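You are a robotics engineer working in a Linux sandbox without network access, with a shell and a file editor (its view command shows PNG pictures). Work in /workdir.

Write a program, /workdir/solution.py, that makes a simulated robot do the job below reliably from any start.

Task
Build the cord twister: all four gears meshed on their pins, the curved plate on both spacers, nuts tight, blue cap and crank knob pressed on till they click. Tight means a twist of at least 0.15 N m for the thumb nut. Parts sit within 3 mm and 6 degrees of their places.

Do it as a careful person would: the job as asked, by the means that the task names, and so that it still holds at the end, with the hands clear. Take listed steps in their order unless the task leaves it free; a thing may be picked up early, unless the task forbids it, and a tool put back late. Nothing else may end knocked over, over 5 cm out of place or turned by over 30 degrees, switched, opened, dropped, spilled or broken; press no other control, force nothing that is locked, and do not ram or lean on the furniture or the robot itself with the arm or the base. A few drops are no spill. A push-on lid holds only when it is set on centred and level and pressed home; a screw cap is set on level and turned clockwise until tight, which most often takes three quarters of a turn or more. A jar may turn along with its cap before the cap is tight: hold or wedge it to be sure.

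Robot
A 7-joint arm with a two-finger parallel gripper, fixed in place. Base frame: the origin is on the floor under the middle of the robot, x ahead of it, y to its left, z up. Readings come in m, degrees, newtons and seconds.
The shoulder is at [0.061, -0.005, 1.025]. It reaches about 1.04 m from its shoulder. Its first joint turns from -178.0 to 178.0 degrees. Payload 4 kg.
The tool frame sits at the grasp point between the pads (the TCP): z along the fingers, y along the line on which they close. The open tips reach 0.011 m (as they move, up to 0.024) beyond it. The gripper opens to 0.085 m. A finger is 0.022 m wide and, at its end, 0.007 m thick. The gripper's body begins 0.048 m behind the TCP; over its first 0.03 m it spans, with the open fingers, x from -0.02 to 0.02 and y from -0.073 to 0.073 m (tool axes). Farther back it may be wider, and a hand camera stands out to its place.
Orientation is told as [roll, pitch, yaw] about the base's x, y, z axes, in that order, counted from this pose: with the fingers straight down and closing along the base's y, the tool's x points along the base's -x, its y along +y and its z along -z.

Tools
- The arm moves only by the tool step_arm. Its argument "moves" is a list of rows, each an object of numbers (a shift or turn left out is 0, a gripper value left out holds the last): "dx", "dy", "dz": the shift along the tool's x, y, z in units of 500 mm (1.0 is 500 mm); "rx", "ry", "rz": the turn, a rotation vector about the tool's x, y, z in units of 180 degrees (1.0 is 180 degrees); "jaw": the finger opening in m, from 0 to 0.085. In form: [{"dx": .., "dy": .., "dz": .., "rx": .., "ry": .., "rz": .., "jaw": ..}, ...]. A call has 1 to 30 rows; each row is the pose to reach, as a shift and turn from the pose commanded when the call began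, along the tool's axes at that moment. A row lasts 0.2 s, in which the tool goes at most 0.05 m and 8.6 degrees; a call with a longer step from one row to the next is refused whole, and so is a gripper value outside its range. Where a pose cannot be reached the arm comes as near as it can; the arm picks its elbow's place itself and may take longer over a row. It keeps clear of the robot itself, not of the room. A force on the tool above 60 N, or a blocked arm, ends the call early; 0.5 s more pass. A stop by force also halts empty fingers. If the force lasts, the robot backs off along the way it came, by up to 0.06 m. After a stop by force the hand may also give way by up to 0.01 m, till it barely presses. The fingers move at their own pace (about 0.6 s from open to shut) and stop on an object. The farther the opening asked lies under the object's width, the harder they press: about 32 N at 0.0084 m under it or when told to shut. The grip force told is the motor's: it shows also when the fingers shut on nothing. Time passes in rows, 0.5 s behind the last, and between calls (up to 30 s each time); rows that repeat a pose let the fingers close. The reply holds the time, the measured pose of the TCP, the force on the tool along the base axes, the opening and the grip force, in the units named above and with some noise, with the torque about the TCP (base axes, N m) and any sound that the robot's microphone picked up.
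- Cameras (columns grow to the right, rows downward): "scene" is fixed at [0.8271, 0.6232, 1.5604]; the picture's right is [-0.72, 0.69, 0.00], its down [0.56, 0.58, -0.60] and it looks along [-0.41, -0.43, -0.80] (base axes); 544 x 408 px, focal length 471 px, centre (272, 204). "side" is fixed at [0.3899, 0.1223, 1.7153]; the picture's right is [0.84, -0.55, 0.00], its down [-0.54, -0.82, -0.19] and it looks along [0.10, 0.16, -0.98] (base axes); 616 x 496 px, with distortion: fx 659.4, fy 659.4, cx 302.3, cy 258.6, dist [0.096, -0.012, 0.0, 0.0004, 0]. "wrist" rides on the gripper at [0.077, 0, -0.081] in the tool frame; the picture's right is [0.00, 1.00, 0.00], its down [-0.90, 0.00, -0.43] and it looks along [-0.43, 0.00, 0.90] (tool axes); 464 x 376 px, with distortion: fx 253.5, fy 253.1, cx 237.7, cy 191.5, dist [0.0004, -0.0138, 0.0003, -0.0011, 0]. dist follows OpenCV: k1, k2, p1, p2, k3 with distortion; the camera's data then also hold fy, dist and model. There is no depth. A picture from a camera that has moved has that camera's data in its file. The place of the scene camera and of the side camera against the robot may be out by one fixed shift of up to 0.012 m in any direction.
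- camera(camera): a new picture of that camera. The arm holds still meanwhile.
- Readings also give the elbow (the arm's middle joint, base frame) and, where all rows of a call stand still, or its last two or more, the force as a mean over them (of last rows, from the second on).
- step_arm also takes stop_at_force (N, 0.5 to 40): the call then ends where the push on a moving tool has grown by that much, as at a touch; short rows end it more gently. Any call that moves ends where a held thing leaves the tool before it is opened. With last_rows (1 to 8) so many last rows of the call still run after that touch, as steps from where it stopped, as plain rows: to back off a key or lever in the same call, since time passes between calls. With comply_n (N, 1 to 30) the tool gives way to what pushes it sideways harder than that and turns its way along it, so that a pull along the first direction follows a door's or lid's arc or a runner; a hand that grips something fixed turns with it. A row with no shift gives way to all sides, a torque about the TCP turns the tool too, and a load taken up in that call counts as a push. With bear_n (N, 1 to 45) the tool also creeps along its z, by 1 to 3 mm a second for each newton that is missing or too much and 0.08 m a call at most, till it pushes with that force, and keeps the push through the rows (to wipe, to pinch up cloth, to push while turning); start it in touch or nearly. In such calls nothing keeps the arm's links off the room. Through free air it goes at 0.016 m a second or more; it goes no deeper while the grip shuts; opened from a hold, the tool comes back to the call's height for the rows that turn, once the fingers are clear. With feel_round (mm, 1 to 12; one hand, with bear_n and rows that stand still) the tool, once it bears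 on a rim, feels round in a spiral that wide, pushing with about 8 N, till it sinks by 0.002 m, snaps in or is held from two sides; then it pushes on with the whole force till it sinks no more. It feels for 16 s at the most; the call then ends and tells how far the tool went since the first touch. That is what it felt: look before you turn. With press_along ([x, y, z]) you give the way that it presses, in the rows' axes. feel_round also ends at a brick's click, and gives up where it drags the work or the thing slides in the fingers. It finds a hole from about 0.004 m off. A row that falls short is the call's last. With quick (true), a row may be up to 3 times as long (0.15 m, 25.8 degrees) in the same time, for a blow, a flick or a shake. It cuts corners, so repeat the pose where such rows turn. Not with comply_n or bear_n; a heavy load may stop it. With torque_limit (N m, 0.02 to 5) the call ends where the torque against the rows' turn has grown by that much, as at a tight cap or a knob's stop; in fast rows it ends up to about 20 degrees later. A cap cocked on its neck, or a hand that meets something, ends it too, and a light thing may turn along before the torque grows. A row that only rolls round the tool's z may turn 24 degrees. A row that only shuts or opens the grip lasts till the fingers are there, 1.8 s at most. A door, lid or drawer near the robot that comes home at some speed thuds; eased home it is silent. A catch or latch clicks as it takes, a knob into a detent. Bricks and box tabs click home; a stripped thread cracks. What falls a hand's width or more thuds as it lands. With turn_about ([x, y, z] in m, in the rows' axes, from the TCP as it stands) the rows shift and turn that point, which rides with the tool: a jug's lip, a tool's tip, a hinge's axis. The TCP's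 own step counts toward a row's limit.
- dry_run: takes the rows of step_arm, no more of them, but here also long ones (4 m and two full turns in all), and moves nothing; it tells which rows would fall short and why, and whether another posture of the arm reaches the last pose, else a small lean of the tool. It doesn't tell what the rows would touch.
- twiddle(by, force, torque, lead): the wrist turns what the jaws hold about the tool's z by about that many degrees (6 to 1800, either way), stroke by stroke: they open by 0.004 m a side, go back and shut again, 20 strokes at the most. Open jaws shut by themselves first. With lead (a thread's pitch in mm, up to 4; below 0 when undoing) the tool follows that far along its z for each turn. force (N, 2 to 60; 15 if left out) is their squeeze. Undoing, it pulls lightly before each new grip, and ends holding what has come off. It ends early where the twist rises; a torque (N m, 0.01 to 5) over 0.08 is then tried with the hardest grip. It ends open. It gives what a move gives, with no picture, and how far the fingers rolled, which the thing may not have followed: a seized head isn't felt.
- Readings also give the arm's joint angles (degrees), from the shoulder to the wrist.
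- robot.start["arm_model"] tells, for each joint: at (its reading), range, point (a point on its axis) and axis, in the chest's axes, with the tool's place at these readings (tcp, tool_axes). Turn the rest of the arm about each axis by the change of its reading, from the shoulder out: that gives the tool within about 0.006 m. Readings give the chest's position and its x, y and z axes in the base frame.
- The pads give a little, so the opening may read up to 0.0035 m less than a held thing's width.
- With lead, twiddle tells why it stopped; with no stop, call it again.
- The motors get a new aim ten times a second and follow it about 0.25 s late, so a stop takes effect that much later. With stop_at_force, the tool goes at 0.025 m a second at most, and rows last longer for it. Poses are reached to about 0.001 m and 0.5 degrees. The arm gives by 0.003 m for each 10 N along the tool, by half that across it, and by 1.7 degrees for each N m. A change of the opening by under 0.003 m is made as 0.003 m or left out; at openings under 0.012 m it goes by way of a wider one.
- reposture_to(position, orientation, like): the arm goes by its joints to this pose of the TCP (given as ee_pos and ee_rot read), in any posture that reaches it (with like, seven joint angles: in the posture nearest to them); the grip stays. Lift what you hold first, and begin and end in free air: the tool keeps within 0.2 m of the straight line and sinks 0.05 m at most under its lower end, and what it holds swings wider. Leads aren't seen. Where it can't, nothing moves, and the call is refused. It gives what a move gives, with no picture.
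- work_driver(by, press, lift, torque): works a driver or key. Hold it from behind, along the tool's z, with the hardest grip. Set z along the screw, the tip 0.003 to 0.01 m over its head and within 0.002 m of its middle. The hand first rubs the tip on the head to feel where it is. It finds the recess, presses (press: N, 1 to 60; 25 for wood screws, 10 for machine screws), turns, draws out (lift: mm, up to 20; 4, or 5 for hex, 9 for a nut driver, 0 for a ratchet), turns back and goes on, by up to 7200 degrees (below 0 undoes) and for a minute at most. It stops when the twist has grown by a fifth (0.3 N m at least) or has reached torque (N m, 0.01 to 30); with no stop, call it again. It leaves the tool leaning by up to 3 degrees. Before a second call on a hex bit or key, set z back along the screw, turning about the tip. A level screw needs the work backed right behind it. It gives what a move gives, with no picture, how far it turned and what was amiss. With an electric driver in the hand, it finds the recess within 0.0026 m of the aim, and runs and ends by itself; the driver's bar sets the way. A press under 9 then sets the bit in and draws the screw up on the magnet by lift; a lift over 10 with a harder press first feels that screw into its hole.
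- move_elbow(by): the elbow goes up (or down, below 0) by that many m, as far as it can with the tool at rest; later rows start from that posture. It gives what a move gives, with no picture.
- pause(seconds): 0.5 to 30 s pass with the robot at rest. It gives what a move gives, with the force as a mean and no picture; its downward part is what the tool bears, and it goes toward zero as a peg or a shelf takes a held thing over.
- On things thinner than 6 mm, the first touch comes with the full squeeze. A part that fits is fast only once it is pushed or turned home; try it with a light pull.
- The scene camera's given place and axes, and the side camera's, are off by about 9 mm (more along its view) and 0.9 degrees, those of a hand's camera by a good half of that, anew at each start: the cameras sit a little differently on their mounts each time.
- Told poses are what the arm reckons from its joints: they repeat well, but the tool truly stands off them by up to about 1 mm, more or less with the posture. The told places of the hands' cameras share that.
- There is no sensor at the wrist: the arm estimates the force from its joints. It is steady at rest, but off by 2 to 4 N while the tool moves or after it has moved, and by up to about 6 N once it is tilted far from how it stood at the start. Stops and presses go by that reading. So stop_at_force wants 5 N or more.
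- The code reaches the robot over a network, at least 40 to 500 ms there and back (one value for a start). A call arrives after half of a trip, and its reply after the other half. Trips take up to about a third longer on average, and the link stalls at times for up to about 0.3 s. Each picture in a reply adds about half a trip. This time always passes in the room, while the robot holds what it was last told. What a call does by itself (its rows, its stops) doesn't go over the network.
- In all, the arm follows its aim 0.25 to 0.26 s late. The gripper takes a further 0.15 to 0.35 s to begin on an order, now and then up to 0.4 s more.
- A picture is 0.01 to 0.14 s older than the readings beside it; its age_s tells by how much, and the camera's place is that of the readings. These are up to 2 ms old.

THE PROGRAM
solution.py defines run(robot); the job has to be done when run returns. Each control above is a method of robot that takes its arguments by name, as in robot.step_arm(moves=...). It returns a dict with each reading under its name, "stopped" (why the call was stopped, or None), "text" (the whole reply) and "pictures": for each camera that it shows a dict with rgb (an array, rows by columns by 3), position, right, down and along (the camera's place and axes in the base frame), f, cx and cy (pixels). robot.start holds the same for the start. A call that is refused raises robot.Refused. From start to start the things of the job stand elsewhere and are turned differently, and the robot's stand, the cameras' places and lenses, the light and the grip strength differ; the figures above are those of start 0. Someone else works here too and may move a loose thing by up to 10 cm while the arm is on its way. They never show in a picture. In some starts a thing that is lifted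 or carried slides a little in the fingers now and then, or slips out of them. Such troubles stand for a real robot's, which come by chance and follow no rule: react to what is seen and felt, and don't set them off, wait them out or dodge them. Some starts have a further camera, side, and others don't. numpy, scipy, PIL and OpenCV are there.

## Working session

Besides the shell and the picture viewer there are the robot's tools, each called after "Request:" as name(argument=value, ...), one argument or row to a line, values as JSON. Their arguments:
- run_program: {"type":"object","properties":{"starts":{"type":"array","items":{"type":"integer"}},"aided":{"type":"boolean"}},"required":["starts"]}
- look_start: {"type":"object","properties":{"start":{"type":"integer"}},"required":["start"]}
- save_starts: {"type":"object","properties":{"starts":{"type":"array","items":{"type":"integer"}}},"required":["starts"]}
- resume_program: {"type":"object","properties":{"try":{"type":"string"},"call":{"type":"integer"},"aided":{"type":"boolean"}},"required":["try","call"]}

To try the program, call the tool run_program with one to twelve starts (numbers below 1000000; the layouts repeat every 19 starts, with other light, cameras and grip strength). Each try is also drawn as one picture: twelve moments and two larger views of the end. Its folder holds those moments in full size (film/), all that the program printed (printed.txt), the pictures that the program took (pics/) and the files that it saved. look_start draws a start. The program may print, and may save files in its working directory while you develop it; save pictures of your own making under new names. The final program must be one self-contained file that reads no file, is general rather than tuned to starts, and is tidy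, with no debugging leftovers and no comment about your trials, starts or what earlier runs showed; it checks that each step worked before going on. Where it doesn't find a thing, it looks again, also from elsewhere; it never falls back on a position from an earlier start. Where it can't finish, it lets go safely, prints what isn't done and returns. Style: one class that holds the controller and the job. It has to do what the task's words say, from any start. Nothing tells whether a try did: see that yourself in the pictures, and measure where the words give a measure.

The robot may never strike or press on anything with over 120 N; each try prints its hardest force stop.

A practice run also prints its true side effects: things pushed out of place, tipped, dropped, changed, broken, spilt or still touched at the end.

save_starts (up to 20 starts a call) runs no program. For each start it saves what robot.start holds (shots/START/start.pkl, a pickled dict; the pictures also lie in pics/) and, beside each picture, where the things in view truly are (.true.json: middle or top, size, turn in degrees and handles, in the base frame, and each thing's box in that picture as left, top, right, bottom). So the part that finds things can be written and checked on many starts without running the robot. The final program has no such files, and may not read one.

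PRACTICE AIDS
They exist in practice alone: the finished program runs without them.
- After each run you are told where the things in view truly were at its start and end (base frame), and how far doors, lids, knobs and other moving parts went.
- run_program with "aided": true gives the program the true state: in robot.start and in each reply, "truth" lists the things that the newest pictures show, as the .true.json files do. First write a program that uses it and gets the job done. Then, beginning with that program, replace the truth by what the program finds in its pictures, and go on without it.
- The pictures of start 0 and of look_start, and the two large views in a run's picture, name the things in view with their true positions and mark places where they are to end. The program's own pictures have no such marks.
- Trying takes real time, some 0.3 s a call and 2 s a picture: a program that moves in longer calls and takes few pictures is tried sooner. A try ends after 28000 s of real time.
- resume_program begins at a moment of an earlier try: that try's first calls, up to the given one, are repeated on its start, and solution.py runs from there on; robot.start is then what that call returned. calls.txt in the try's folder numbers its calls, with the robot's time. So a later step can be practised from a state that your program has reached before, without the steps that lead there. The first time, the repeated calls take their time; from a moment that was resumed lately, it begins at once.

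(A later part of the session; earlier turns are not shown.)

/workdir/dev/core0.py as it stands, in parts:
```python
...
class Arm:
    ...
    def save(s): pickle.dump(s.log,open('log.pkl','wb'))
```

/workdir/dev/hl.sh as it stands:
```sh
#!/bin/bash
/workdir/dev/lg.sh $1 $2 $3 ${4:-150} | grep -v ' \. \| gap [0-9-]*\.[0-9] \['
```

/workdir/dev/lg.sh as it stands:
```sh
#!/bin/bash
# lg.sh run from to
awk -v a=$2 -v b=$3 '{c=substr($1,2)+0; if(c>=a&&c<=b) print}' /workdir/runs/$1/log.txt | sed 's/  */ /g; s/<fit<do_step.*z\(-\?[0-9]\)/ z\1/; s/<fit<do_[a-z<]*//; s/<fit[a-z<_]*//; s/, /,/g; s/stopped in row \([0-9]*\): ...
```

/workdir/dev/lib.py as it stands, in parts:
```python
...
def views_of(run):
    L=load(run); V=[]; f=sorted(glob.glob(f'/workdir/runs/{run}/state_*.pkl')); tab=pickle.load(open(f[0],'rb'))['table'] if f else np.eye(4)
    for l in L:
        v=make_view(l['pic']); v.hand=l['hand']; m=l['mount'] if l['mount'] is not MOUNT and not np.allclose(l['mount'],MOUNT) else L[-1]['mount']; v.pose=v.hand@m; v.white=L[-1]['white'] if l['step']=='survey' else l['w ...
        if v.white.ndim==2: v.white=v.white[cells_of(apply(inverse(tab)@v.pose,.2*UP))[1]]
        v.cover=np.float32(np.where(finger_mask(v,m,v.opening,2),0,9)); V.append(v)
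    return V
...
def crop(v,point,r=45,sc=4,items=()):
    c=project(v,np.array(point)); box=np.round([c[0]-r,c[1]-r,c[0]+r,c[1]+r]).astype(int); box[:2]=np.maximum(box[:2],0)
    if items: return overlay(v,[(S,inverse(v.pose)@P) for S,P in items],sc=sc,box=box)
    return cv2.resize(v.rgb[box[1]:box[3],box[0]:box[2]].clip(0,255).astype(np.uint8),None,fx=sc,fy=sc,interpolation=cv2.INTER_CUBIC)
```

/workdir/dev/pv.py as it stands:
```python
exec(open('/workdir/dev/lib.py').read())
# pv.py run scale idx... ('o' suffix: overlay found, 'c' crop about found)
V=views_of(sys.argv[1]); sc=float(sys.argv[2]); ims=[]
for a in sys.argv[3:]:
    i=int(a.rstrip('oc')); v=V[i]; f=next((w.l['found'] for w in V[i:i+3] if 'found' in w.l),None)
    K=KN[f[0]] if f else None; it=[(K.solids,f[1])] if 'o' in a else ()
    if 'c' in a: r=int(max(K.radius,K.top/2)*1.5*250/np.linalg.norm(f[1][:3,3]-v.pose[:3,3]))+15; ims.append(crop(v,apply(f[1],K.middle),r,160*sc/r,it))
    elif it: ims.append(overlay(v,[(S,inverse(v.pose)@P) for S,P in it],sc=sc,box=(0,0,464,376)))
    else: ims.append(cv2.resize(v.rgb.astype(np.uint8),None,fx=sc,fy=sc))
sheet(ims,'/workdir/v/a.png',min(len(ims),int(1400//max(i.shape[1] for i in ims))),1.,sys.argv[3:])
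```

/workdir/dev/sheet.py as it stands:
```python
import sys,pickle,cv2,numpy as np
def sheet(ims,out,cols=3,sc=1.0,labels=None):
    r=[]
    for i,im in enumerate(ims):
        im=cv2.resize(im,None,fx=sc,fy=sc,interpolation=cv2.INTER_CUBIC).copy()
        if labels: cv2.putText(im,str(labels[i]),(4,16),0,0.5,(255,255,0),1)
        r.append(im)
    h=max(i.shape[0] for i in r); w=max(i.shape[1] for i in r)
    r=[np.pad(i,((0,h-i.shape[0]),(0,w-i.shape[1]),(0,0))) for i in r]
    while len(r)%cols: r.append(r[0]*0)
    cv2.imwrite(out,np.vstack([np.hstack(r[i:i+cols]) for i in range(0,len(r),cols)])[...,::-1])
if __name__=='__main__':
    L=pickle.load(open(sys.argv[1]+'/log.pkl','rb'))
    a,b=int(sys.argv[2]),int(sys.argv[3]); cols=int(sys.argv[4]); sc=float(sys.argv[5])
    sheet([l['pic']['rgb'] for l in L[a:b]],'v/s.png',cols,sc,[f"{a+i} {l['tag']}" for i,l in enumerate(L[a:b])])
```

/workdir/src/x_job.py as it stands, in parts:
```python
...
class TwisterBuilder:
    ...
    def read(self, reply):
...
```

```bash
cd /workdir && export OMP_NUM_THREADS=1 && cat dev/lib.py dev/wrap.py; python3 dev/pv.py 026_start318 2.0 84 85 86 86o 141 141o
```

```text
import sys,glob,pickle,json,time
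sys.path.insert(0,'/workdir/dev')
from sheet import sheet
for _f in sorted(glob.glob('/workdir/src/[a-w]_*.py')): exec(compile(open(_f).read(),_f,'exec'))
np.set_printoptions(precision=2,suppress=True,linewidth=170)
def overlay(view,items,sc=4,pad=12,box=None):
    P=[]
    for solids,local in items:
        e=visible_edges(solids,inverse(local)[:3,3]); uv,n=trace(view,local,e); P.append(uv[in_sight(view,uv,apply(local,e[:,:3])[:,2])])
    uv=np.vstack(P)
    if box is None:
        if not len(uv): return np.zeros((10,10,3),np.uint8)
        lo=np.maximum(uv.min(0)-pad,0).astype(int); hi=(uv.max(0)+pad).astype(int)
    else: lo,hi=np.array(box[:2]),np.array(box[2:])
    im=view.rgb[lo[1]:hi[1],lo[0]:hi[0]].clip(0,255).astype(np.uint8)
    if sc>20: sc=sc/max(im.shape[:2])
    im=cv2.resize(im,None,fx=sc,fy=sc,interpolation=cv2.INTER_CUBIC)
    for q in ((uv-lo+0.5)*sc-0.5): cv2.circle(im,tuple(np.round(q).astype(int).tolist()),1,(0,255,0),-1)
    return im
def shapefit(build,g0,gs,layout,v0,vs,reaches=(4,3,2,2,1.5,1.5,1.5,1.2,1.2,1.2)):
    """joint fit of shape numbers g (nearest-edge derivative) and layout values"""
    from scipy.spatial import cKDTree
    g=np.array(g0,float); v=np.array(v0,float); x0=np.r_[g,v]; sig=np.r_[gs,vs]; n=len(g)
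    for reach in reaches:
        S=build(g); SS=[build(g+0.05*r) for r in np.eye(n)]; E=layout(v); M=[layout(v+0.02*r) for r in np.eye(len(v))]
        H=np.diag(1/sig**2); b=(x0-np.r_[g,v])/sig**2; sh=[]
        for k,(view,_,local) in enumerate(E):
            eye=inverse(local)[:3,3]; e=visible_edges(S,eye); uv,nm=trace(view,local,e); ok=in_sight(view,uv); e,uv,nm=e[ok],uv[ok],nm[ok]
            if len(e)<5: continue
            off,con=seek_edges(view,uv,nm,reach); J=np.zeros((len(e),len(sig)))
            for j in range(n):
                e2=visible_edges(SS[j],eye); d,i=cKDTree(e2[:,:3]).query(e[:,:3]); dd=e2[i,:3]-e[:,:3]; tt=unit(e[:,3:]+e2[i,3:]); dd-=tt*(dd*tt).sum(1)[:,None]
                dd[np.linalg.norm(dd,axis=1)>0.12*MM]=0
                J[:,j]=((pixels(view,apply(local,e[:,:3]+dd))-uv)*nm).sum(1)/0.05
            for j,o in enumerate(M):
                if not np.array_equal(o[k][2],local): J[:,n+j]=((pixels(view,apply(o[k][2],e[:,:3]))-uv)*nm).sum(1)/0.02
            tr=con**2/(con**2+0.13**2); w=tr/(1+(off/(0.4*reach))**2)
            H+=J.T@(J*w[:,None]); b+=J.T@(w*off); sh.append(np.mean(tr*np.exp(-.5*(off/.7)**2)))
        d=1.2*np.linalg.solve(H,b); g+=d[:n]; v+=d[n:]
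    return g,v,np.array(sh)
def load(r): return [l for l in pickle.load(open(f'/workdir/runs/{r}/log.pkl','rb'))]
def rough_free():
    m=np.ones((376,464),np.uint8)
    cv2.fillPoly(m,[np.array([(0,376),(0,290),(40,285),(90,225),(150,225),(150,290),(105,376)]),np.array([(464,376),(464,290),(415,285),(360,225),(305,225),(305,290),(350,376)])],0)
    return m>0
def calibrated(r):
    L=load(r); x=np.load(f'/workdir/dev/x_{r}.npy'); V=[]
    for l in L[:-1]:
        v=make_view(l['pic']); v.cover=rough_free()*9.; v.told=shifted(v.told,-x[12:]); v.pose=nudged(v.told,x[:6]); v.tag=l['tag']; V.append(v)
    T=L[-1]['truth']; pl=[t for t in T if 'plate' in t['name']][0]; U=turn([0,0,pl['yaw']+90]); c=np.array(pl['centre'])-U@[0.2,0.03,0]; c[2]=0.75
    return V,T,frame(c,U)
RUNS=['005_start1','005_start5','005_start13','005_start15','005_start17','005_start18']
def kind_of(name):
    for k in KINDS:
        if k.name==name or (k is PLATE and 'plate' in name): return k
def felt_white(v,F):
    g=np.stack(np.meshgrid(np.arange(-.23,.23,.005),np.arange(-.09,.09,.005),[.009]),-1).reshape(-1,3)
    uv=project(v,apply(F,g)); uv=uv[in_sight(v,uv)]
    if len(uv)<50: return None
    c=sample(v.rgb,uv[None])[0]; lg=np.log(c+8); k=np.abs(lg[:,0]-lg[:,2])<0.3
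    return np.median(c[k],0) if k.sum()>30 else None
SURVEYS=sorted([p.split('/')[-1] for p in glob.glob('/workdir/runs/00[89]_start*')],key=lambda r:int(r.split('start')[1])%19)
def survey(n,mount=MOUNT):
    L=load(SURVEYS[n]); V=[make_view(l['pic']) for l in L[:-1]]
    off=np.median([(v.told@inverse(MOUNT))[:3,3]-l['tcp'][:3,3] for v,l in zip(V,L)],0)
    T={}
    for v,l in zip(V,L):
        v.hand=shifted(v.told@inverse(MOUNT),-off); v.pose=v.hand@mount; v.tag=l['tag']; v.opening=l['w']
        v.cover=np.where(finger_mask(v,mount,v.opening,3),0,9).astype(np.float32); v.white=np.float32([170,170,172])
        for t in l['truth']:
            if 'centre' in t and not any(k[0]==t['name'] and np.linalg.norm(np.array(k[1])-t['centre'])<.004 for k in T): T[(t['name'],tuple(t['centre']))]=t
    return V,list(T.values()),L[1]['board']
SH=np.array([.06,0,1.025])
def mapped(n):
    c=np.load(f'/workdir/dev/cal_{n}.npz'); V,T,B=survey(n,c['mount']); m=np.load(f'/workdir/dev/map_{n}.npz')
    return Record(V=V,S=[v for v in V if v.tag=='survey'],T=[t for t in T if kind_of(t['name'])],base=c['base'],mount=c['mount'],H=m['H'],cnt=m['cnt'],table=m['table'],board=m['board'],all=T)
KN={k.name:k for k in KINDS}
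def views_of(run):
    L=load(run); V=[]; f=sorted(glob.glob(f'/workdir/runs/{run}/state_*.pkl')); tab=pickle.load(open(f[0],'rb'))['table'] if f else np.eye(4)
    for l in L:
        v=make_view(l['pic']); v.hand=l['hand']; m=l['mount'] if l['mount'] is not MOUNT and not np.allclose(l['mount'],MOUNT) else L[-1]['mount']; v.pose=v.hand@m; v.white=L[-1]['white'] if l['step']=='survey' else l['white']; v.opening=l['w']; v.l=l
        if v.white.ndim==2: v.white=v.white[cells_of(apply(inverse(tab)@v.pose,.2*UP))[1]]
        v.cover=np.float32(np.where(finger_mask(v,m,v.opening,2),0,9)); V.append(v)
    return V
def state_of(run,k):
    st=pickle.load(open(f'/workdir/runs/{run}/state_{k}.pkl','rb'))
    for key in('loose','fitted'): st[key]=[Record(**{**p,'kind':KN[p['kind']]}) for p in st[key]]
    return Record(**st)
def crop(v,point,r=45,sc=4,items=()):
    c=project(v,np.array(point)); box=np.round([c[0]-r,c[1]-r,c[0]+r,c[1]+r]).astype(int); box[:2]=np.maximum(box[:2],0)
    if items: return overlay(v,[(S,inverse(v.pose)@P) for S,P in items],sc=sc,box=box)
    return cv2.resize(v.rgb[box[1]:box[3],box[0]:box[2]].clip(0,255).astype(np.uint8),None,fx=sc,fy=sc,interpolation=cv2.INTER_CUBIC)


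# ---- dev wrapper
import os,pickle,time,traceback,sys
class Dev(TwisterBuilder):
    def __init__(s,robot):
        s.out=open('log.txt','w'); s.t0=time.time(); s.n=0; s.truth=None; s.pics=[]; s.calls=0; s.step='survey'
        np.set_printoptions(precision=1,suppress=True,linewidth=200)
        for name in ('step_arm','camera','twiddle','reposture_to','pause'):
            def counted(f=getattr(robot,name),**k):
                try: r=f(**k)
                except robot.Refused as x: s.say('REFUSED',str(x)[:100]); raise
                s.calls+=1; return r
            setattr(s,'_'+name,counted)
        s.start_=robot.start
        proxy=Record(start=robot.start,Refused=robot.Refused,**{n:getattr(s,'_'+n) for n in ('step_arm','camera','twiddle','reposture_to','pause')})
        cam=proxy.camera
        def camera(**k):
            o=cam(**k); s.truth=o.get('truth'); s.pic=o['pictures'][k['camera']]; return o
        proxy.camera=camera
        super().__init__(proxy)
    def say(s,*a):
        print('c%d t%.0f'%(s.calls,s.reply['t']),*[('%.2f'%x if isinstance(x,(float,np.floating)) else x) for x in a],file=s.out,flush=True)
    def read(s,o):
        if hasattr(s,'reply'):
            who='<'.join(f.name for f in traceback.extract_stack()[-2:-8:-1] if f.name not in('follow','go','go_freely','shift','read','w','swing_to'))[:40]
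            ex=' / '.join(l[:70] for l in o['text'].split('\n') if l.split(':')[0] not in ('t','ee_pos','ee_rot','force','ft_torque','grip_width','gripper_force','joint angles','elbow','chest position','chest axes','mean force') and not l.startswith('joints allow'))
            s.reply=o; s.say('   .',who,'z%.1f'%(o['ee_pos'][2]*1000-781),'F',o['force'],'w%.1f'%(o['grip_width']*1000),'q',[int(q) for q in o['joint angles']],ex)
        super().read(o)
    def look(s):
        v=super().look(); who=traceback.extract_stack()[-2].name
        s.pics.append(dict(tag=who,step=s.step,call=s.calls,pic=s.pic,tcp=s.tcp,w=s.opening,truth=s.truth,mount=s.mount,hand=v.hand,base=s.base,white=s.white,phase=s.phase,fitted=[(p.kind.name,p.slot) for p in s.fitted],held=s.held and (s.held.kind.name,s.held.hold.copy(),s.held.width)))
        v.index=len(s.pics)-1; return v
    def err(s,K,pose):
        T=[t for t in s.truth or [] if 'centre' in t and (t['name']==K.name or K is PLATE and 'plate' in t['name'])]
        if not T: return ''
        c=apply(pose,[0,.0254,.003] if K is PLATE else [0,0,K.top/2]); t=min(T,key=lambda t:np.linalg.norm(c-t['centre']))
        return 'err %s tilt %.0f/%s'%((c-t['centre'])*1000,tilt_of(pose),t.get('tilt'))+(' yaw %.1f'%wrap(heading(pose[:3,0])-t['yaw'],360/K.teeth if K is HOOK_GEAR else 360) if K in(PLATE,RED_GEAR,HOOK_GEAR) else '')
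    def calibrate(s,views,base):
        r=super().calibrate(views,base); dm=inverse(MOUNT)@s.mount; s.say('CAL',r,dm[:3,3]*1000,turn_vector(dm),s.base is not None and s.base[:3,3]*1000); return r
    def take_stock(s,views):
        super().take_stock(views); s.say('STOCK',' '.join('%s:%02d/%02d@%d,%d'%(p.kind.name[-4:],(p.merit-p.score)*100,p.score*100,*p.pose[:2,3]*1000) for p in s.loose))
    def locate(s,part):
        m=part.merit; r=super().locate(part); f,V=s.last_found; s.pics[-1]['found']=(f.kind.name,f.pose); s.say('LOCATE p%d'%V[1].index,f.kind.name,f.score,'merit',m,s.err(f.kind,f.pose)); return r
    def pick(s,part,m):
        f=lambda P:'%d/%d'%(lean_of(P)*np.sign(P[2,0]+1e-9),wrap(attitude(P,s.shoulder)[2]-heading(P[:3,3]-s.shoulder)-180))
        s.say('PLAN',m.cost,f(part.pose@m.grasp),'>',f(m.target@m.grasp),'gap',m.gap*1000,m.way,'t%d w%.0f'%(tilt_of(m.target),m.width*1e3)); p0=part.pose; s.last_pre=None; s.last_miss=np.eye(4)
        try: super().pick(part,m)
        finally:
            if s.last_pre:
                v,p,sc=s.last_pre; s.pics[v.index]['found']=(part.kind.name,p); s.say('PICK p%d'%v.index,sc,'moved',(p[:3,3]-p0[:3,3])*1000,s.err(part.kind,p),'w %.1f'%(s.opening*1000),'miss',s.last_miss[:3,3]*1000,turn_vector(s.last_miss))
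    def drag(s,part,m):
        s.say('DRAG',m.cost,'lean %d'%lean_of(part.pose@m.grasp),(m.target-m.start)[:3,3]*1e3); super().drag(part,m)
    def check_hold(s,*V):
        v=V[-1]; h=s.held.hold; r=super().check_hold(*V); F=s.last_hold; k=int(np.argmax([f[1] for f in F])); n=s.held.hold; m=s.held.kind.middle
        s.pics[v.index]['found']=(s.held.kind.name,v.hand@n)
        s.say('HOLD p%d'%v.index,F[0][1],'slid %.2f'%max(f[1] for f in F[1:]),'SLID' if k else '','far',r*1e3,(apply(n,m)-apply(h,m))*1000,turn_vector(n@inverse(h)),s.err(s.held.kind,v.hand@n)); return r
    def refit(s,views,base=None,slack=1):
        b,p=s.base,s.phase; r=super().refit(views,base,slack); d=inverse(b)@s.base
        s.say('REFIT',r,np.round(np.array(s.last_shares)*100),d[:3,3]*1000,'yaw %.1f phase %.1f'%(turn_vector(d)[2],s.phase-p)); return r
    def gap(s,place):
        g=super().gap(place); s.say('     gap %.1f'%g,apply(inverse(place),(s.tcp@s.held.hold)[:3,3])[:2]*1000); return g
    def seen_at(s,part,lean):
        K=part.kind; r=super().seen_at(part,lean); s.pics[-1]['found']=(K.name,r.pose); s.say('SEEN p%d'%(len(s.pics)-1),K.name,r.score,r.offset,s.err(K,r.pose)); return r
    def do_step(s,K,slot):
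        s.step='%s%d'%(K.name[-4:],slot); s.say('==== STEP',K.name,slot,'real %.0f'%(time.time()-s.t0))
        st={k:getattr(s,k) for k in('mount','offsets','white','table','board','base','heights','phase')}
        st['loose']=[{**vars(p),'kind':p.kind.name} for p in s.loose]; st['fitted']=[{**vars(p),'kind':p.kind.name} for p in s.fitted]; st['todo']=len(s.todo); st['calls']=s.calls
        pickle.dump(st,open('state_%d.pkl'%(len(STEPS)-len(s.todo)),'wb')); super().do_step(K,slot)
    def recover(s):
        s.say('#### RECOVER',s.attempt); super().recover()
    def finish(s,part):
        if SKIP_TWIDDLE and part.kind is NUT: s.seen_at(part,38)
        else: super().finish(part)
    def find_the_work(s):
        if s.start_['t']<1: return super().find_the_work()
        for f in RESUME:
            st=pickle.load(open(f,'rb'))
            if f.split('/')[-2].split('start')[-1]==os.getcwd().split('start')[-1].split('_')[0]: break
        K={k.name:k for k in KINDS}; s.calls=st.pop('calls'); s.todo=STEPS[len(STEPS)-st.pop('todo'):]
        for k,v in st.items(): setattr(s,k,[Record(**{**p,'kind':K[p['kind']]}) for p in v] if k in('loose','fitted') else v)
def run(robot):
    d=Dev(robot)
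    try: d.build()
    except Exception: print(traceback.format_exc()[-900:])
    finally:
        d.say('END real %.0f'%(time.time()-d.t0)); pickle.dump(d.pics,open('log.pkl','wb'))
```

View /workdir/v/a.png

```text
read_image /workdir/v/a.png failed: ret.returncode=1, ret.stderr=b'convert: the picture is 928x4512 pixels; each side may be at most 4096\n'
```

```bash
cd /workdir && dev/hl.sh 026_start339 0 330 210 | grep -vE "REFIT|HOLD" | head -70; echo; dev/hl.sh 026_start320 38 110 200 | head -30
```

```text
c38 t44 CAL True [ 1.7 -3.2 -13. ] [-0.1 0. -0.6] [489.2 418.7 781.5]
c38 t44 STOCK acer:71/92@424,571 nut:78/80@589,197 nut:77/68@735,246 gear:63/77@192,554 cap:62/76@534,497 late:69/67@628,311 acer:50/84@574,461 gear:68/57@312,465 knob:49/63@484,547 gear:49/32@726,403 gear:46/1
c38 t44 ==== STEP big red gear 0 real 257
c44 t80 LOCATE p20 big red gear 0.81 merit 1.40 err [ 0.3 -0.3 0.1] tilt 0/0 yaw 0.0
c44 t80 PLAN 0.56 0/34 > 0/31 gap 11.00 fit t0 w22
c52 t92 PICK p22 0.73 moved [-0.5 -0.1 0.2] err [-0.3 -0.4 0.3] tilt 0/0 yaw 0.2 w 21.2 miss [-0.6 0.6 -0.1] [-0. -0. -0.1]
c71 t115 SEEN p27 big red gear 0.65 [-0. 0.1 0.3] err [ 0.5 0.4 -0.2] tilt 1/0 yaw 0.2
c71 t115 ==== STEP white hook gear 0 real 353
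c80 t125 LOCATE p29 white hook gear 0.62 merit 1.26 err [-0.1 0. 1.8] tilt 0/0 yaw 0.0
c80 t125 PLAN 1.12 0/-42 > 0/83 gap 11.00 fit t0 w14
c88 t137 PICK p31 0.67 moved [ 0.2 0. -0. ] err [0.1 0.1 1.8] tilt 0/0 yaw 0.2 w 13.6 miss [-0.3 0.4 0.1] [-0.1 0.2 0.1]
c109 t172 SEEN p36 white hook gear 0.63 [-0.3 -0.4 -0.4] err [ 0.8 1. -0.9] tilt 0/0 yaw -0.2
c109 t172 ==== STEP white hook gear 1 real 477
c118 t184 LOCATE p38 white hook gear 0.43 merit 0.81 err [227.3 -18. -31. ] tilt 74/0 yaw 17.0
c126 t195 LOCATE p41 white hook gear 0.17 merit 0.62 err [-190.4 180.3 -39.9] tilt 105/0 yaw 2.9
c126 t195 #### RECOVER 1
c154 t219 STOCK acer:65/93@425,571 nut:82/73@590,198 nut:77/68@734,247 late:68/75@628,312 cap:54/86@536,499 acer:50/85@574,457 gear:53/58@619,120 knob:45/58@483,547 gear:44/37@725,406 nut:32/37@466,269 acer:31/
c160 t255 SEEN p58 white hook gear 0.08 [0. 0.1 8. ] err [-15.7 35.9 8.5] tilt 4/0 yaw 6.9
c169 t266 LOCATE p60 white hook gear 0.71 merit 1.12 err [-0.1 0.2 2.1] tilt 0/0 yaw 0.5
c169 t266 PLAN 1.12 0/28 > 0/-81 gap 11.00 fit t0 w14
c177 t279 PICK p62 0.72 moved [ 0.3 -0. -0. ] err [0.3 0.2 2.1] tilt 0/0 yaw 0.4 w 13.2 miss [ 0.4 -0.7 -0.4] [-0.3 0. -0.2]
c196 t300 SEEN p67 white hook gear 0.53 [-0.7 0.1 0.6] err [0.2 0.3 0.7] tilt 1/0 yaw -0.1
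c196 t300 ==== STEP white hook gear 2 real 711
c205 t311 LOCATE p69 white hook gear 0.38 merit 0.83 err [231. -2.3 -31.5] tilt 76/0 yaw -17.2
c213 t323 LOCATE p72 white hook gear 0.11 merit 0.64 err [-184.8 133.2 -41.4] tilt 105/0 yaw -8.0
c213 t323 #### RECOVER 1
c241 t347 STOCK acer:69/92@425,570 nut:74/79@590,198 late:65/80@629,311 cap:57/87@536,499 acer:51/86@574,461 nut:64/72@734,247 knob:48/64@483,546 gear:49/57@445,289 gear:46/35@726,406 gear:54/19@326,605 nut:28/
c248 t382 SEEN p89 white hook gear 0.04 [-0.7 1. 1.5] err [-38. 14.2 1.9] tilt 2/0 yaw 8.6
c257 t393 LOCATE p91 white hook gear 0.62 merit 1.08 err [ 0.1 -0.5 -1.1] tilt 19/20 yaw -0.9
c257 t393 PLAN 1.27 9/5 > -9/3 gap 11.00 fit t0 w14
c265 t405 PICK p93 0.65 moved [-1.1 -0. 0.1] err [-1. -0.5 -1.1] tilt 19/20 yaw -1.0 w 13.6 miss [-0.1 -0.4 0.1] [-0.1 -0.1 0.2]
c284 t429 SEEN p98 white hook gear 0.63 [0.3 0.2 0.2] err [0.4 0.5 0.1] tilt 0/0 yaw -0.3
c284 t429 ==== STEP black spacer 0 real 928
c293 t446 LOCATE p100 black spacer 0.99 merit 1.63 err [-0.1 -0.1 -0.6] tilt 0/0
c293 t446 PLAN 1.26 0/3 > 0/78 gap 11.00 fit t0 w17
c301 t458 PICK p102 0.91 moved [-0.3 -0.5 -0. ] err [-0.4 -0.7 -0.6] tilt 0/0 w 16.8 miss [ 0.5 -0.4 0. ] [ 0. 0. -0.]
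c320 t481 SEEN p107 black spacer 0.73 [-0.5 -0.2 -0.6] err [ 0.2 1.1 -0.6] tilt 1/0
c320 t481 ==== STEP black spacer 1 real 1005
c329 t492 LOCATE p109 black spacer 0.79 merit 1.37 err [ 0.1 0. -0.5] tilt 0/0
c329 t492 PLAN 1.45 10/-8 > 9/-93 gap 11.00 fit t0 w17

c38 t59 CAL True [-1.9 -2.8 -2.5] [ 0.2 -0.4 -0.2] [489.2 418.5 781.1]
c38 t59 STOCK acer:68/94@424,570 nut:75/83@589,197 late:68/90@628,311 cap:59/92@536,498 acer:59/87@574,457 gear:61/79@193,554 nut:61/73@734,246 gear:48/74@444,289 gear:49/69@312,464 knob:39/68@483,546
c38 t59 ==== STEP big red gear 0 real 275
c44 t97 LOCATE p20 big red gear 0.84 merit 1.40 err [ 0.1 -0.8 0.6] tilt 0/0 yaw -0.1
c44 t97 PLAN 0.56 0/79 > 0/76 gap 11.00 fit t0 w22
c52 t113 PICK p22 0.74 moved [-0.2 0.2 -0.1] err [-0. -0.6 0.6] tilt 0/0 yaw -0.0 w 32.9 miss [-0.7 0. 0. ] [-0.1 -0.3 0. ]
c52 t113 #### RECOVER 1
c80 t146 REFIT True [66. 67. 62.] [-0.2 -0.1 -0. ] yaw 0.0 phase 0.0
c80 t146 STOCK acer:72/94@424,570 late:69/91@628,311 nut:77/82@589,197 cap:59/89@535,499 gear:62/84@236,628 acer:56/87@574,460 nut:63/74@734,246 gear:51/75@444,289 gear:42/76@619,120 gear:49/69@312,46
c86 t186 LOCATE p37 big red gear 0.85 merit 1.46 err [-0.3 -0.2 0.4] tilt 0/0 yaw 0.5
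c86 t186 PLAN 0.56 0/71 > 0/67 gap 11.00 fit t0 w22
c94 t203 PICK p39 0.73 moved [0. 0.1 0.1] err [-0.2 -0.1 0.4] tilt 0/0 yaw 0.6 w 20.3 miss [-0.4 0.5 0.1] [-0.1 -0.2 0.3]
c97 t207 REFIT True [68.] [ 0.3 -0.1 -0.2] yaw 0.0 phase 0.0
c99 t209 HOLD p41 0.78 slid 0.73 far 0.95 [0.2 0.3 0.4] [ 0.3 0.5 -0.3] err [0.1 0.1 0. ] tilt 0/0 yaw 0.2
c99 t209 REFIT True [71.] [-0.3 0.1 0.1] yaw -0.1 phase 0.0
```

```bash
cd /workdir && export OMP_NUM_THREADS=1 && cat > dev/g1.py <<'EOF'
exec(open('/workdir/dev/lib.py').read())
V=views_of('026_start318')
P=np.array([.669,.274,.778])
ims=[crop(V[i],P,50,4) for i in (85,86,87,141,138,140)]
T=[t for t in V[86].l['truth'] if 'hook' in t['name']]; print(T)
sheet(ims,'/workdir/v/a.png') if False else None
from PIL import Image
ims=[cv2.resize(i,(400,400)) for i in ims]
Image.fromarray(np.vstack([np.hstack(ims[:3]),np.hstack(ims[3:])])).save('/workdir/v/a.png')
EOF
python3 dev/g1.py; dev/lg.sh 026_start318 80 92 220
```

```text
[{'name': 'white hook gear', 'centre': [0.621, 0.356, 0.805], 'size': [0.035, 0.034, 0.046], 'yaw': -71.0, 'tilt': 0, 'foot_top_z': [0.782, 0.828]}, {'name': 'white hook gear', 'centre': [0.669, 0.274, 0.778], 'size': [0.035, 0.034, 0.046], 'yaw': -33.0, 'tilt': 149, 'foot_top_z': [0.746, 0.81]}, {'name': 'white hook gear', 'centre': [0.636, 0.319, 0.805], 'size': [0.035, 0.034, 0.046], 'yaw': -80.0, 'tilt': 0, 'foot_top_z': [0.782, 0.828]}]
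c80 t152 LOCATE p29 white hook gear 0.77 merit 1.47 err [-2.3 -0.7 1.5] tilt 0/0 yaw -0.3
c80 t152 PLAN 1.53 19/26 > 19/89 gap 11.00 fit t0 w14
c81 t156 . travel<reach_for<pick z64.8 F [-1.1,0.9,1.6] w85.1 q [5,60,-1,45,0,62,3] 
c82 t159 . travel<reach_for<pick z64.3 F [-0.2,1.0,1.5] w25.5 q [1,63,-12,42,0,57,31] 
c83 t160 . travel<reach_for<pick z57.5 F [0.5,1.6,1.5] w25.5 q [1,64,-12,41,0,57,31] 
c85 t162 . reach_for<pick<pick z43.4 F [0.2,0.5,1.0] w25.5 q [2,67,-12,36,0,59,31] 
c86 t165 . reach_for<pick<pick z8.1 F [-0.4,1.9,1.5] w25.5 q [2,69,-12,38,0,55,31] 
c87 t166 . set_jaw<pick<pick z8.4 F [0.2,0.2,0.4] w13.2 q [2,69,-11,38,1,55,31] 
c88 t168 . pick<pick z23.6 F [-0.5,-0.3,-0.7] w13.2 q [2,68,-11,37,1,57,31] 
c88 t168 PICK p31 0.78 moved [0.1 0.4 0. ] err [-2.2 -0.2 1.6] tilt 0/0 yaw -0.1 w 13.2 miss [-0.2 0. -0.7] [ 0.4 -0.1 -0.1]
c89 t170 . travel<start_on z76.1 F [0.5,1.0,1.8] w13.2 q [2,65,-11,34,0,62,30] 
c90 t173 . travel<start_on z97.6 F [0.6,-0.1,0.4] w2.0 q [9,61,-30,44,6,78,91] 
c90 t173 #### RECOVER 1
c91 t174 . rise<recover<recover<do_step z97.7 F [0.6,-0.1,0.3] w2.0 q [9,61,-30,44,6,78,91] 
c92 t179 . travel<sweep<survey z146.9 F [-0.7,1.3,0.5] w85.1 q [18,61,11,29,0,74,-58] 
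```

View /workdir/v/a.png

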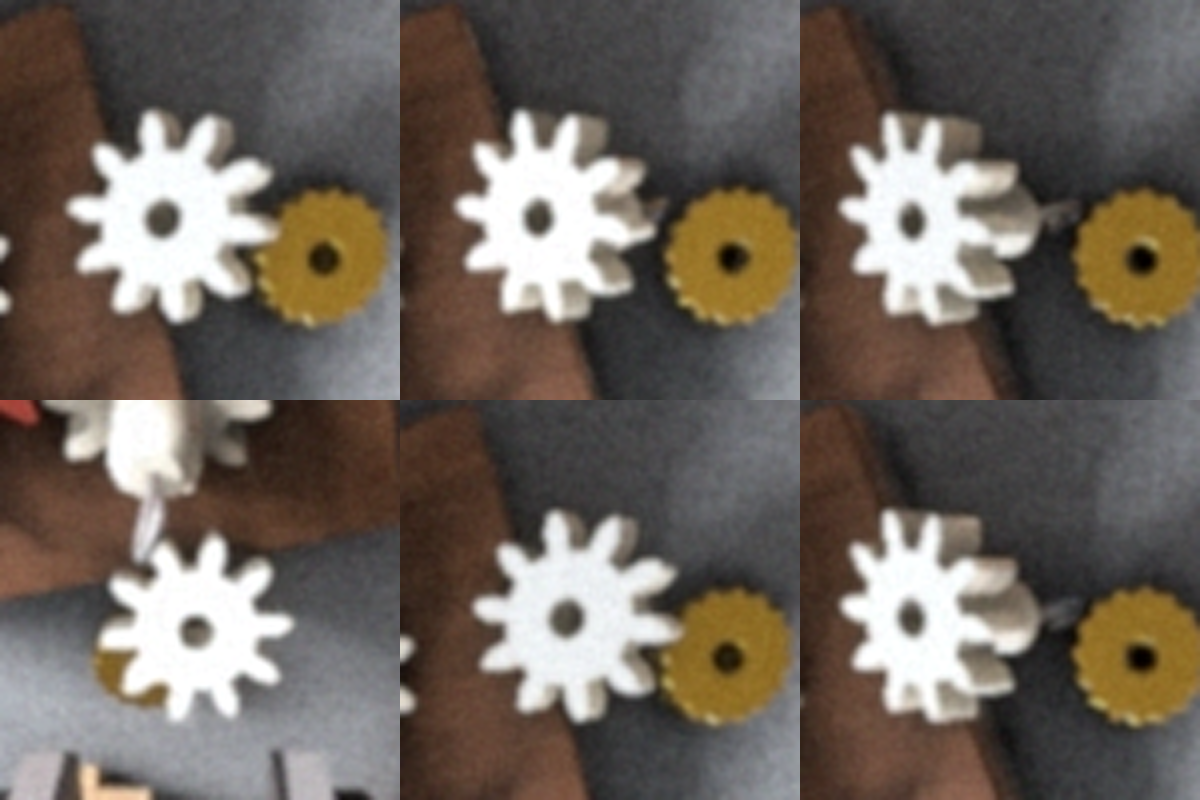

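```bash
cd /workdir && cat src/b_shape.py src/a_geom.py; grep -n "rests" src/*.py
```

```text
# ---------------------------------------------------------------- shapes

def circle(radius, z, centre=(0.0, 0.0), gap=1.2 * MM):
    """Points on a level circle, with their tangents."""
    a = np.linspace(0, 2 * np.pi, max(10, int(2 * np.pi * radius / gap)), endpoint=False)
    c, s = np.cos(a), np.sin(a)
    return np.c_[centre[0] + radius * c, centre[1] + radius * s, z + 0 * a, -s, c, 0 * a]


def segment(a, b, gap=1.2 * MM):
    """Points on a straight line, with their tangents."""
    a, b = np.asarray(a, float), np.asarray(b, float)
    n = max(1, int(round(np.linalg.norm(b - a) / gap)))
    t = (np.arange(n)[:, None] + 0.5) / n
    return np.c_[a + t * (b - a), np.tile(unit(b - a), (n, 1))]


def lathe(profile, rims=(), at=(0, 0)):
    """A turned solid from (radius, height) pairs, with the circles that show as edges."""
    at = np.array(at, float) * MM
    creases = {index: circle(r * MM, z * MM, at) for index, (r, z) in enumerate(profile[:-1])
               if index and (r, z) not in rims}
    profile = np.array(profile, float) * MM
    return Record(profile=profile, at=at, outline=None, low=profile[0, 1], high=profile[-1, 1],
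                  edges=[circle(r * MM, z * MM, at) for r, z in rims], creases=creases)


def prism(outline, low, high, holes=(), gap=1.2, foot=True):
    """An upright solid from its outline and its (x, y, radius) holes."""
    outline, low, high = np.array(outline, float) * MM, low * MM, high * MM
    edges = [circle(r * MM, high, (x * MM, y * MM)) for x, y, r in holes]
    for z in (high, low) if foot else (high,):
        edges += [segment([*a, z], [*b, z], gap * MM)
                  for a, b in zip(outline, np.roll(outline, -1, 0))]
    cell, corner = 0.2 * MM, outline.min(0) - MM
    size = np.ceil((outline.max(0) + MM - corner) / cell).astype(int)
    mask = np.zeros(size[::-1], np.uint8)
    cv2.fillPoly(mask, [np.round((outline - corner) / cell).astype(np.int32)], 1)
    inward = cv2.distanceTransform(mask, cv2.DIST_L2, 3) * cell
    return Record(outline=outline, low=low, high=high, edges=edges, inward=inward,
                  corner=corner, cell=cell, bevel=0.0)


def slab(outline, low, high, bevel):
    """A prism with rounded top edges, which show clearly only where they are its horizon."""
    solid = prism(outline, low, high - bevel)
    solid.edges, solid.bevel = [], bevel * MM
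    return solid


def toothed(count, flank):
    """Outline of a gear with a tooth along x, from (radius, half width) pairs up one flank."""
    flank = np.array(flank, float)
    half = np.arcsin(flank[:, 1] / flank[:, 0])
    angles = np.r_[-half, half[::-1]] + 2 * np.pi / count * np.arange(count)[:, None]
    radii = np.r_[flank[:, 0], flank[::-1, 0]]
    return np.c_[(radii * np.cos(angles)).ravel(), (radii * np.sin(angles)).ravel()]


def box_outline(length, width, at=(0, 0)):
    return np.array([[-1, -1], [1, -1], [1, 1], [-1, 1]]) * [length / 2, width / 2] + at


def inside(solids, points, margin=0.0):
    """Which points lie in the solids, deeper than the margin."""
    hit = np.zeros(points.shape[:-1], bool)
    z = points[..., 2]
    for solid in solids:
        near = (z > solid.low + margin) & (z < solid.high - margin)
        p = points[near]
        if solid.outline is None:
            radius = np.interp(p[:, 2], solid.profile[:, 1], solid.profile[:, 0])
            hit[near] |= np.hypot(*(p[:, :2] - solid.at).T) < radius - margin
        else:
            i = np.round((p[:, :2] - solid.corner) / solid.cell).astype(int)
            i = np.clip(i, 0, np.array(solid.inward.shape[::-1]) - 1)
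            hit[near] |= solid.inward[i[:, 1], i[:, 0]] > max(margin, 0)
    return hit


def horizon(solid, eye):
    """The lines along which a turned solid's surface turns away from the eye."""
    away = eye[:2] - solid.at
    edges, limits = [], []
    for (r0, z0), (r1, z1) in zip(solid.profile, solid.profile[1:]):
        cosine = (r0 + (r1 - r0) / (z1 - z0) * (eye[2] - z0)) / (np.hypot(*away) + 1e-9)
        limits.append(cosine)
        for side in (-1, 1) if abs(cosine) < 1 and z1 - z0 > 0.5 * MM else ():
            e = direction(heading(away) + side * np.degrees(np.arccos(cosine)))[:2]
            edges.append(segment([*(solid.at + r0 * e), z0], [*(solid.at + r1 * e), z1]))
    for index, ring in solid.creases.items():
        cosines = unit(ring[:, :2] - solid.at) @ unit(away)
        edges.append(ring[(cosines > limits[index - 1]) != (cosines > limits[index])])
    return edges


RAY_STEPS = np.r_[0.8, 1.6, 2.6, np.arange(4, 50, 2.0)] * MM


def visible_edges(solids, eye):
    """Edge points and tangents (n x 6) that an eye sees, all in the shape's own frame."""
    edges = []
    for solid in solids:
        edges += solid.edges
        if solid.outline is None:
            edges += horizon(solid, eye)
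        elif solid.bevel:
            for a, b in zip(solid.outline, np.roll(solid.outline, -1, 0)):
                a, b = np.r_[a, solid.high], np.r_[b, solid.high]
                along = unit(b - a)
                out = np.cross(along, UP)
                if (eye - a) @ out < -5 * MM:
                    shift = solid.bevel * (unit(np.cross(along, eye - a)) - out)
                    edges.append(segment(a + shift + 3 * MM * along, b + shift - 3 * MM * along,
                                         2.5 * MM))
    edges = np.vstack(edges)
    return edges[~hidden(solids, edges[:, :3], eye)]


def hidden(solids, points, eye):
    rays = points[:, None] + RAY_STEPS[:, None] * unit(eye - points)[:, None]
    return inside(solids, rays, 0.3 * MM).any(1)

"""Builds the cord twister from its loose parts.

The parts are found with the wrist camera by fitting their known shapes to the edges in its
pictures.  Each one is set upright if need be, taken from above, and put on its pin by feel.
Lengths are in metres and angles in degrees; shapes are written in millimetres.
"""
from itertools import product
from types import SimpleNamespace as Record

import cv2
import numpy as np
from scipy import ndimage
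from scipy.spatial.transform import Rotation

MM = 0.001
UP = np.array([0.0, 0.0, 1.0])
TOOL_DOWN = np.diag([-1.0, 1.0, -1.0])


# ---------------------------------------------------------------- frames

def unit(v):
    v = np.asarray(v, float)
    return v / np.maximum(np.linalg.norm(v, axis=-1, keepdims=True), 1e-12)


def wrap(angle, period=360.0):
    return (angle + period / 2) % period - period / 2


def turn(vector):
    """Rotation matrix of a rotation vector in degrees."""
    return cv2.Rodrigues(np.radians(np.asarray(vector, float)))[0]


def turn_vector(matrix):
    return Rotation.from_matrix(matrix[:3, :3]).as_rotvec(degrees=True)


def frame(position=(0, 0, 0), axes=None):
    pose = np.eye(4)
    pose[:3, 3] = position
    if axes is not None:
        pose[:3, :3] = axes
    return pose


def spin(angle):
    return frame(axes=turn([0, 0, angle]))


def inverse(pose):
    return frame(-pose[:3, :3].T @ pose[:3, 3], pose[:3, :3].T)


def apply(pose, points):
    return np.asarray(points, float) @ pose[:3, :3].T + pose[:3, 3]


def shifted(pose, by):
    return frame(pose[:3, 3] + by, pose[:3, :3])


def nudged(pose, step):
    """The pose moved in its own axes by six numbers: millimetres, then degrees."""
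    return pose @ frame(np.asarray(step[:3]) * MM, turn(step[3:6]))


def heading(v):
    return np.degrees(np.arctan2(v[1], v[0]))


def direction(angle):
    return np.array([np.cos(np.radians(angle)), np.sin(np.radians(angle)), 0.0])


def angle_between(a, b):
    return np.degrees(np.arccos(np.clip(unit(a) @ unit(b), -1, 1)))


def tilt_of(pose):
    return angle_between(pose[:3, 2], UP)


def swing(a, b):
    """The least rotation that takes direction a to direction b."""
    axis = np.cross(a, b)
    if np.linalg.norm(axis) < 1e-9:
        axis = np.cross(a, [1.0, 0.3, 0.1])
    return turn(unit(axis) * angle_between(a, b))


def tool_axes(yaw, lean=0.0):
    """Fingers down; a positive lean swings the fingertips toward the camera's side."""
    return turn([0, 0, yaw]) @ TOOL_DOWN @ turn([0, lean, 0])

src/d_kit.py:37:def kind(name, count, solids, colour, grip, width, rests, tilts, teeth=0, rough=None, hull=()):
src/d_kit.py:41:    rests its tilts on level ground and tilts all that it may have.  rough is a plainer shape
src/d_kit.py:49:                  rests=rests, tilts=tilts, teeth=teeth, skin=skin, middle=UP * body.mean(0),
src/i_spots.py:64:    tilt = min(part_kind.rests, key=lambda rest: abs(rest - tilt_of(pose)))
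src/i_spots.py:73:    return 90 in part.kind.rests and abs(tilt_of(part.pose) - 90) < 20
src/j_plan.py:272:    for tilt in part.kind.rests[:2] if spots else ():
src/x_job.py:569:        for tilt in held.kind.rests if spots else ():
```

```bash
cd /workdir && dev/hl.sh 026_start321 420 610 200 | grep -vE "REFIT" | head -60; dev/hl.sh 026_start324 150 330 200 | grep -E "spacer|PICK|RECOVER|PLAN" | head -30
```

```text
c443 t1054 STOCK cap:73/93@741,369 knob:50/77@612,392 knob:38/23@499,103
c449 t1072 SEEN p130 blue hub cap 0.13 [ 1.9 0.1 -1.1] err [-153.1 -193.7 57.5] tilt 7/90
c455 t1079 LOCATE p132 blue hub cap 0.79 merit 1.67 err [-0.3 1.1 2. ] tilt 83/90
c455 t1079 PLAN 2.75 53/-55 > -29/-95 gap 11.00 fit t0 w19
c463 t1092 PICK p134 0.85 moved [-0.5 0.3 -0. ] err [-0.9 1.4 2. ] tilt 83/90 w 18.4 miss [-0. 0.3 -0.5] [ 0.5 0.1 -0.1]
c468 t1098 HOLD p136 0.60 slid 0.55 far 0.68 [ 0. -0.3 -0. ] [ 0.9 2. -0.8] err [ 1.1 -1.2 1.6] tilt 3/7
c474 t1110 HOLD p137 0.66 slid 0.62 far 0.18 [ 0. -0.1 0. ] [ 0.2 0.6 -0.2] err [ 1.1 -1. 1.9] tilt 1/5
c480 t1121 HOLD p138 0.66 slid 0.63 far 0.03 [-0. 0. 0.] [ 0. 0. -0.1] err [ 0.6 -1.3 1.6] tilt 1/5
c485 t1133 #### RECOVER 2
c490 t1142 HOLD p139 0.60 slid 0.67 SLID far 2.15 [0.8 0.1 0.5] [-0.4 6.1 0.2] err [-0.8 1.6 1.1] tilt 6/5
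c521 t1171 STOCK cap:79/78@494,-32 knob:57/71@612,391
c527 t1190 SEEN p155 blue hub cap 0.10 [ 1. 1.6 -1.2] err [ 87.6 209.2 50.6] tilt 6/0
c533 t1197 LOCATE p157 blue hub cap 0.87 merit 1.59 err [-0.3 -0.1 0.9] tilt 0/0
c533 t1197 PLAN 0.95 0/33 > 0/-105 gap 11.00 fit t0 w19
c541 t1210 PICK p159 0.81 moved [ 0.3 0.1 -0. ] err [ 0.1 -0.1 0.9] tilt 0/0 w 18.8 miss [-0.1 0.1 0.1] [ 0. -0.1 0.3]
c546 t1216 HOLD p161 0.71 slid 0.68 far 0.39 [-0.3 0. 0.1] [-0.1 0.6 0. ] err [ 0.3 0.4 -0.3] tilt 1/0
c565 t1240 SEEN p164 blue hub cap 0.89 [-0. 0.3 0.3] err [0.2 0. 0.2] tilt 1/0
c565 t1240 ==== STEP crank knob 0 real 2619
c573 t1249 LOCATE p166 crank knob 0.76 merit 1.29 err [-0.4 -0. 0.3] tilt 90/90
c573 t1249 PLAN 2.22 36/-30 > -52/-77 gap 11.00 fit t0 w17
c580 t1261 PICK p168 0.77 moved [-0.3 0.1 0. ] err [-0.7 -0. 0.3] tilt 90/90 w 16.8 miss [-0.2 0.1 -0.4] [ 0.2 0.2 -0.2]
c586 t1272 HOLD p170 0.61 slid 0.58 far 1.07 [ 0.1 -0.1 0.2] [-0.1 -1.4 0.4] err [0.9 0.2 0.4] tilt 1/0
c606 t1296 SEEN p173 crank knob 0.67 [ 0.4 -0.7 0.6] err [-0.4 1. 0.5] tilt 1/0
c607 t1298 END real 2723
c150 t226 PLAN 1.12 0/32 > 0/81 gap 11.00 fit t0 w14
c158 t240 PICK p49 0.72 moved [ 0.3 0.4 -0. ] err [-0.1 0.6 1.3] tilt 0/0 yaw -0.2 w 13.2 miss [-0.5 1. 0.7] [ 0. -0. 0.3]
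c177 t268 ==== STEP black spacer 0 real 619
c186 t282 LOCATE p56 black spacer 0.95 merit 1.64 err [-0.5 0.3 0.2] tilt 0/0
c186 t282 PLAN 1.23 0/42 > 0/84 gap 11.00 fit t0 w17
c194 t295 PICK p58 0.93 moved [ 0.1 -0. -0. ] err [-0.4 0.3 0.2] tilt 0/0 w 16.3 miss [ 0.2 0.4 -0.3] [-0.1 -0. 0.3]
c213 t319 SEEN p63 black spacer 0.81 [-0.2 -0.4 -0. ] err [-0.8 -0.7 0.8] tilt 0/0
c213 t319 ==== STEP black spacer 1 real 702
c222 t331 LOCATE p65 black spacer 0.91 merit 1.53 err [-0.5 -0.5 0.9] tilt 0/0
c222 t331 PLAN 1.34 9/-42 > 9/-86 gap 11.00 fit t0 w17
c230 t344 PICK p67 0.85 moved [ 0.4 0.2 -0. ] err [-0.2 -0.3 0.8] tilt 0/0 w 28.1 miss [ 0.1 -0.2 -0.2] [0.2 0.2 0.1]
c230 t344 #### RECOVER 1
c266 t398 SEEN p83 black spacer 0.14 [0.3 1.2 7.2] err [-75.8 76.4 7.7] tilt 6/0
c275 t411 LOCATE p85 black spacer 0.84 merit 1.18 err [-0.3 -0.1 1.3] tilt 0/0
c275 t411 PLAN 1.34 9/-28 > 9/-85 gap 11.00 fit t0 w17
c283 t424 PICK p87 0.83 moved [ 0. -0. -0.] err [-0.2 -0.1 1.3] tilt 0/0 w 16.1 miss [-0.5 -0.1 -0.1] [ 0. -0.1 -0.2]
c304 t457 SEEN p92 black spacer 0.83 [-0.6 -0. 0. ] err [-0.7 -0.9 0.8] tilt 1/0
c313 t469 PLAN 1.36 0/24 > 0/95 gap 11.00 fit t0 w30
c319 t479 PICK p96 0.92 moved [-0.3 -0.2 -0.1] err [-0.2 0.5 -0.1] tilt 0/0 yaw 0.2 w 31.9 miss [-0.3 0.2 -0.7] [-0. -0.3 -0. ]
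```

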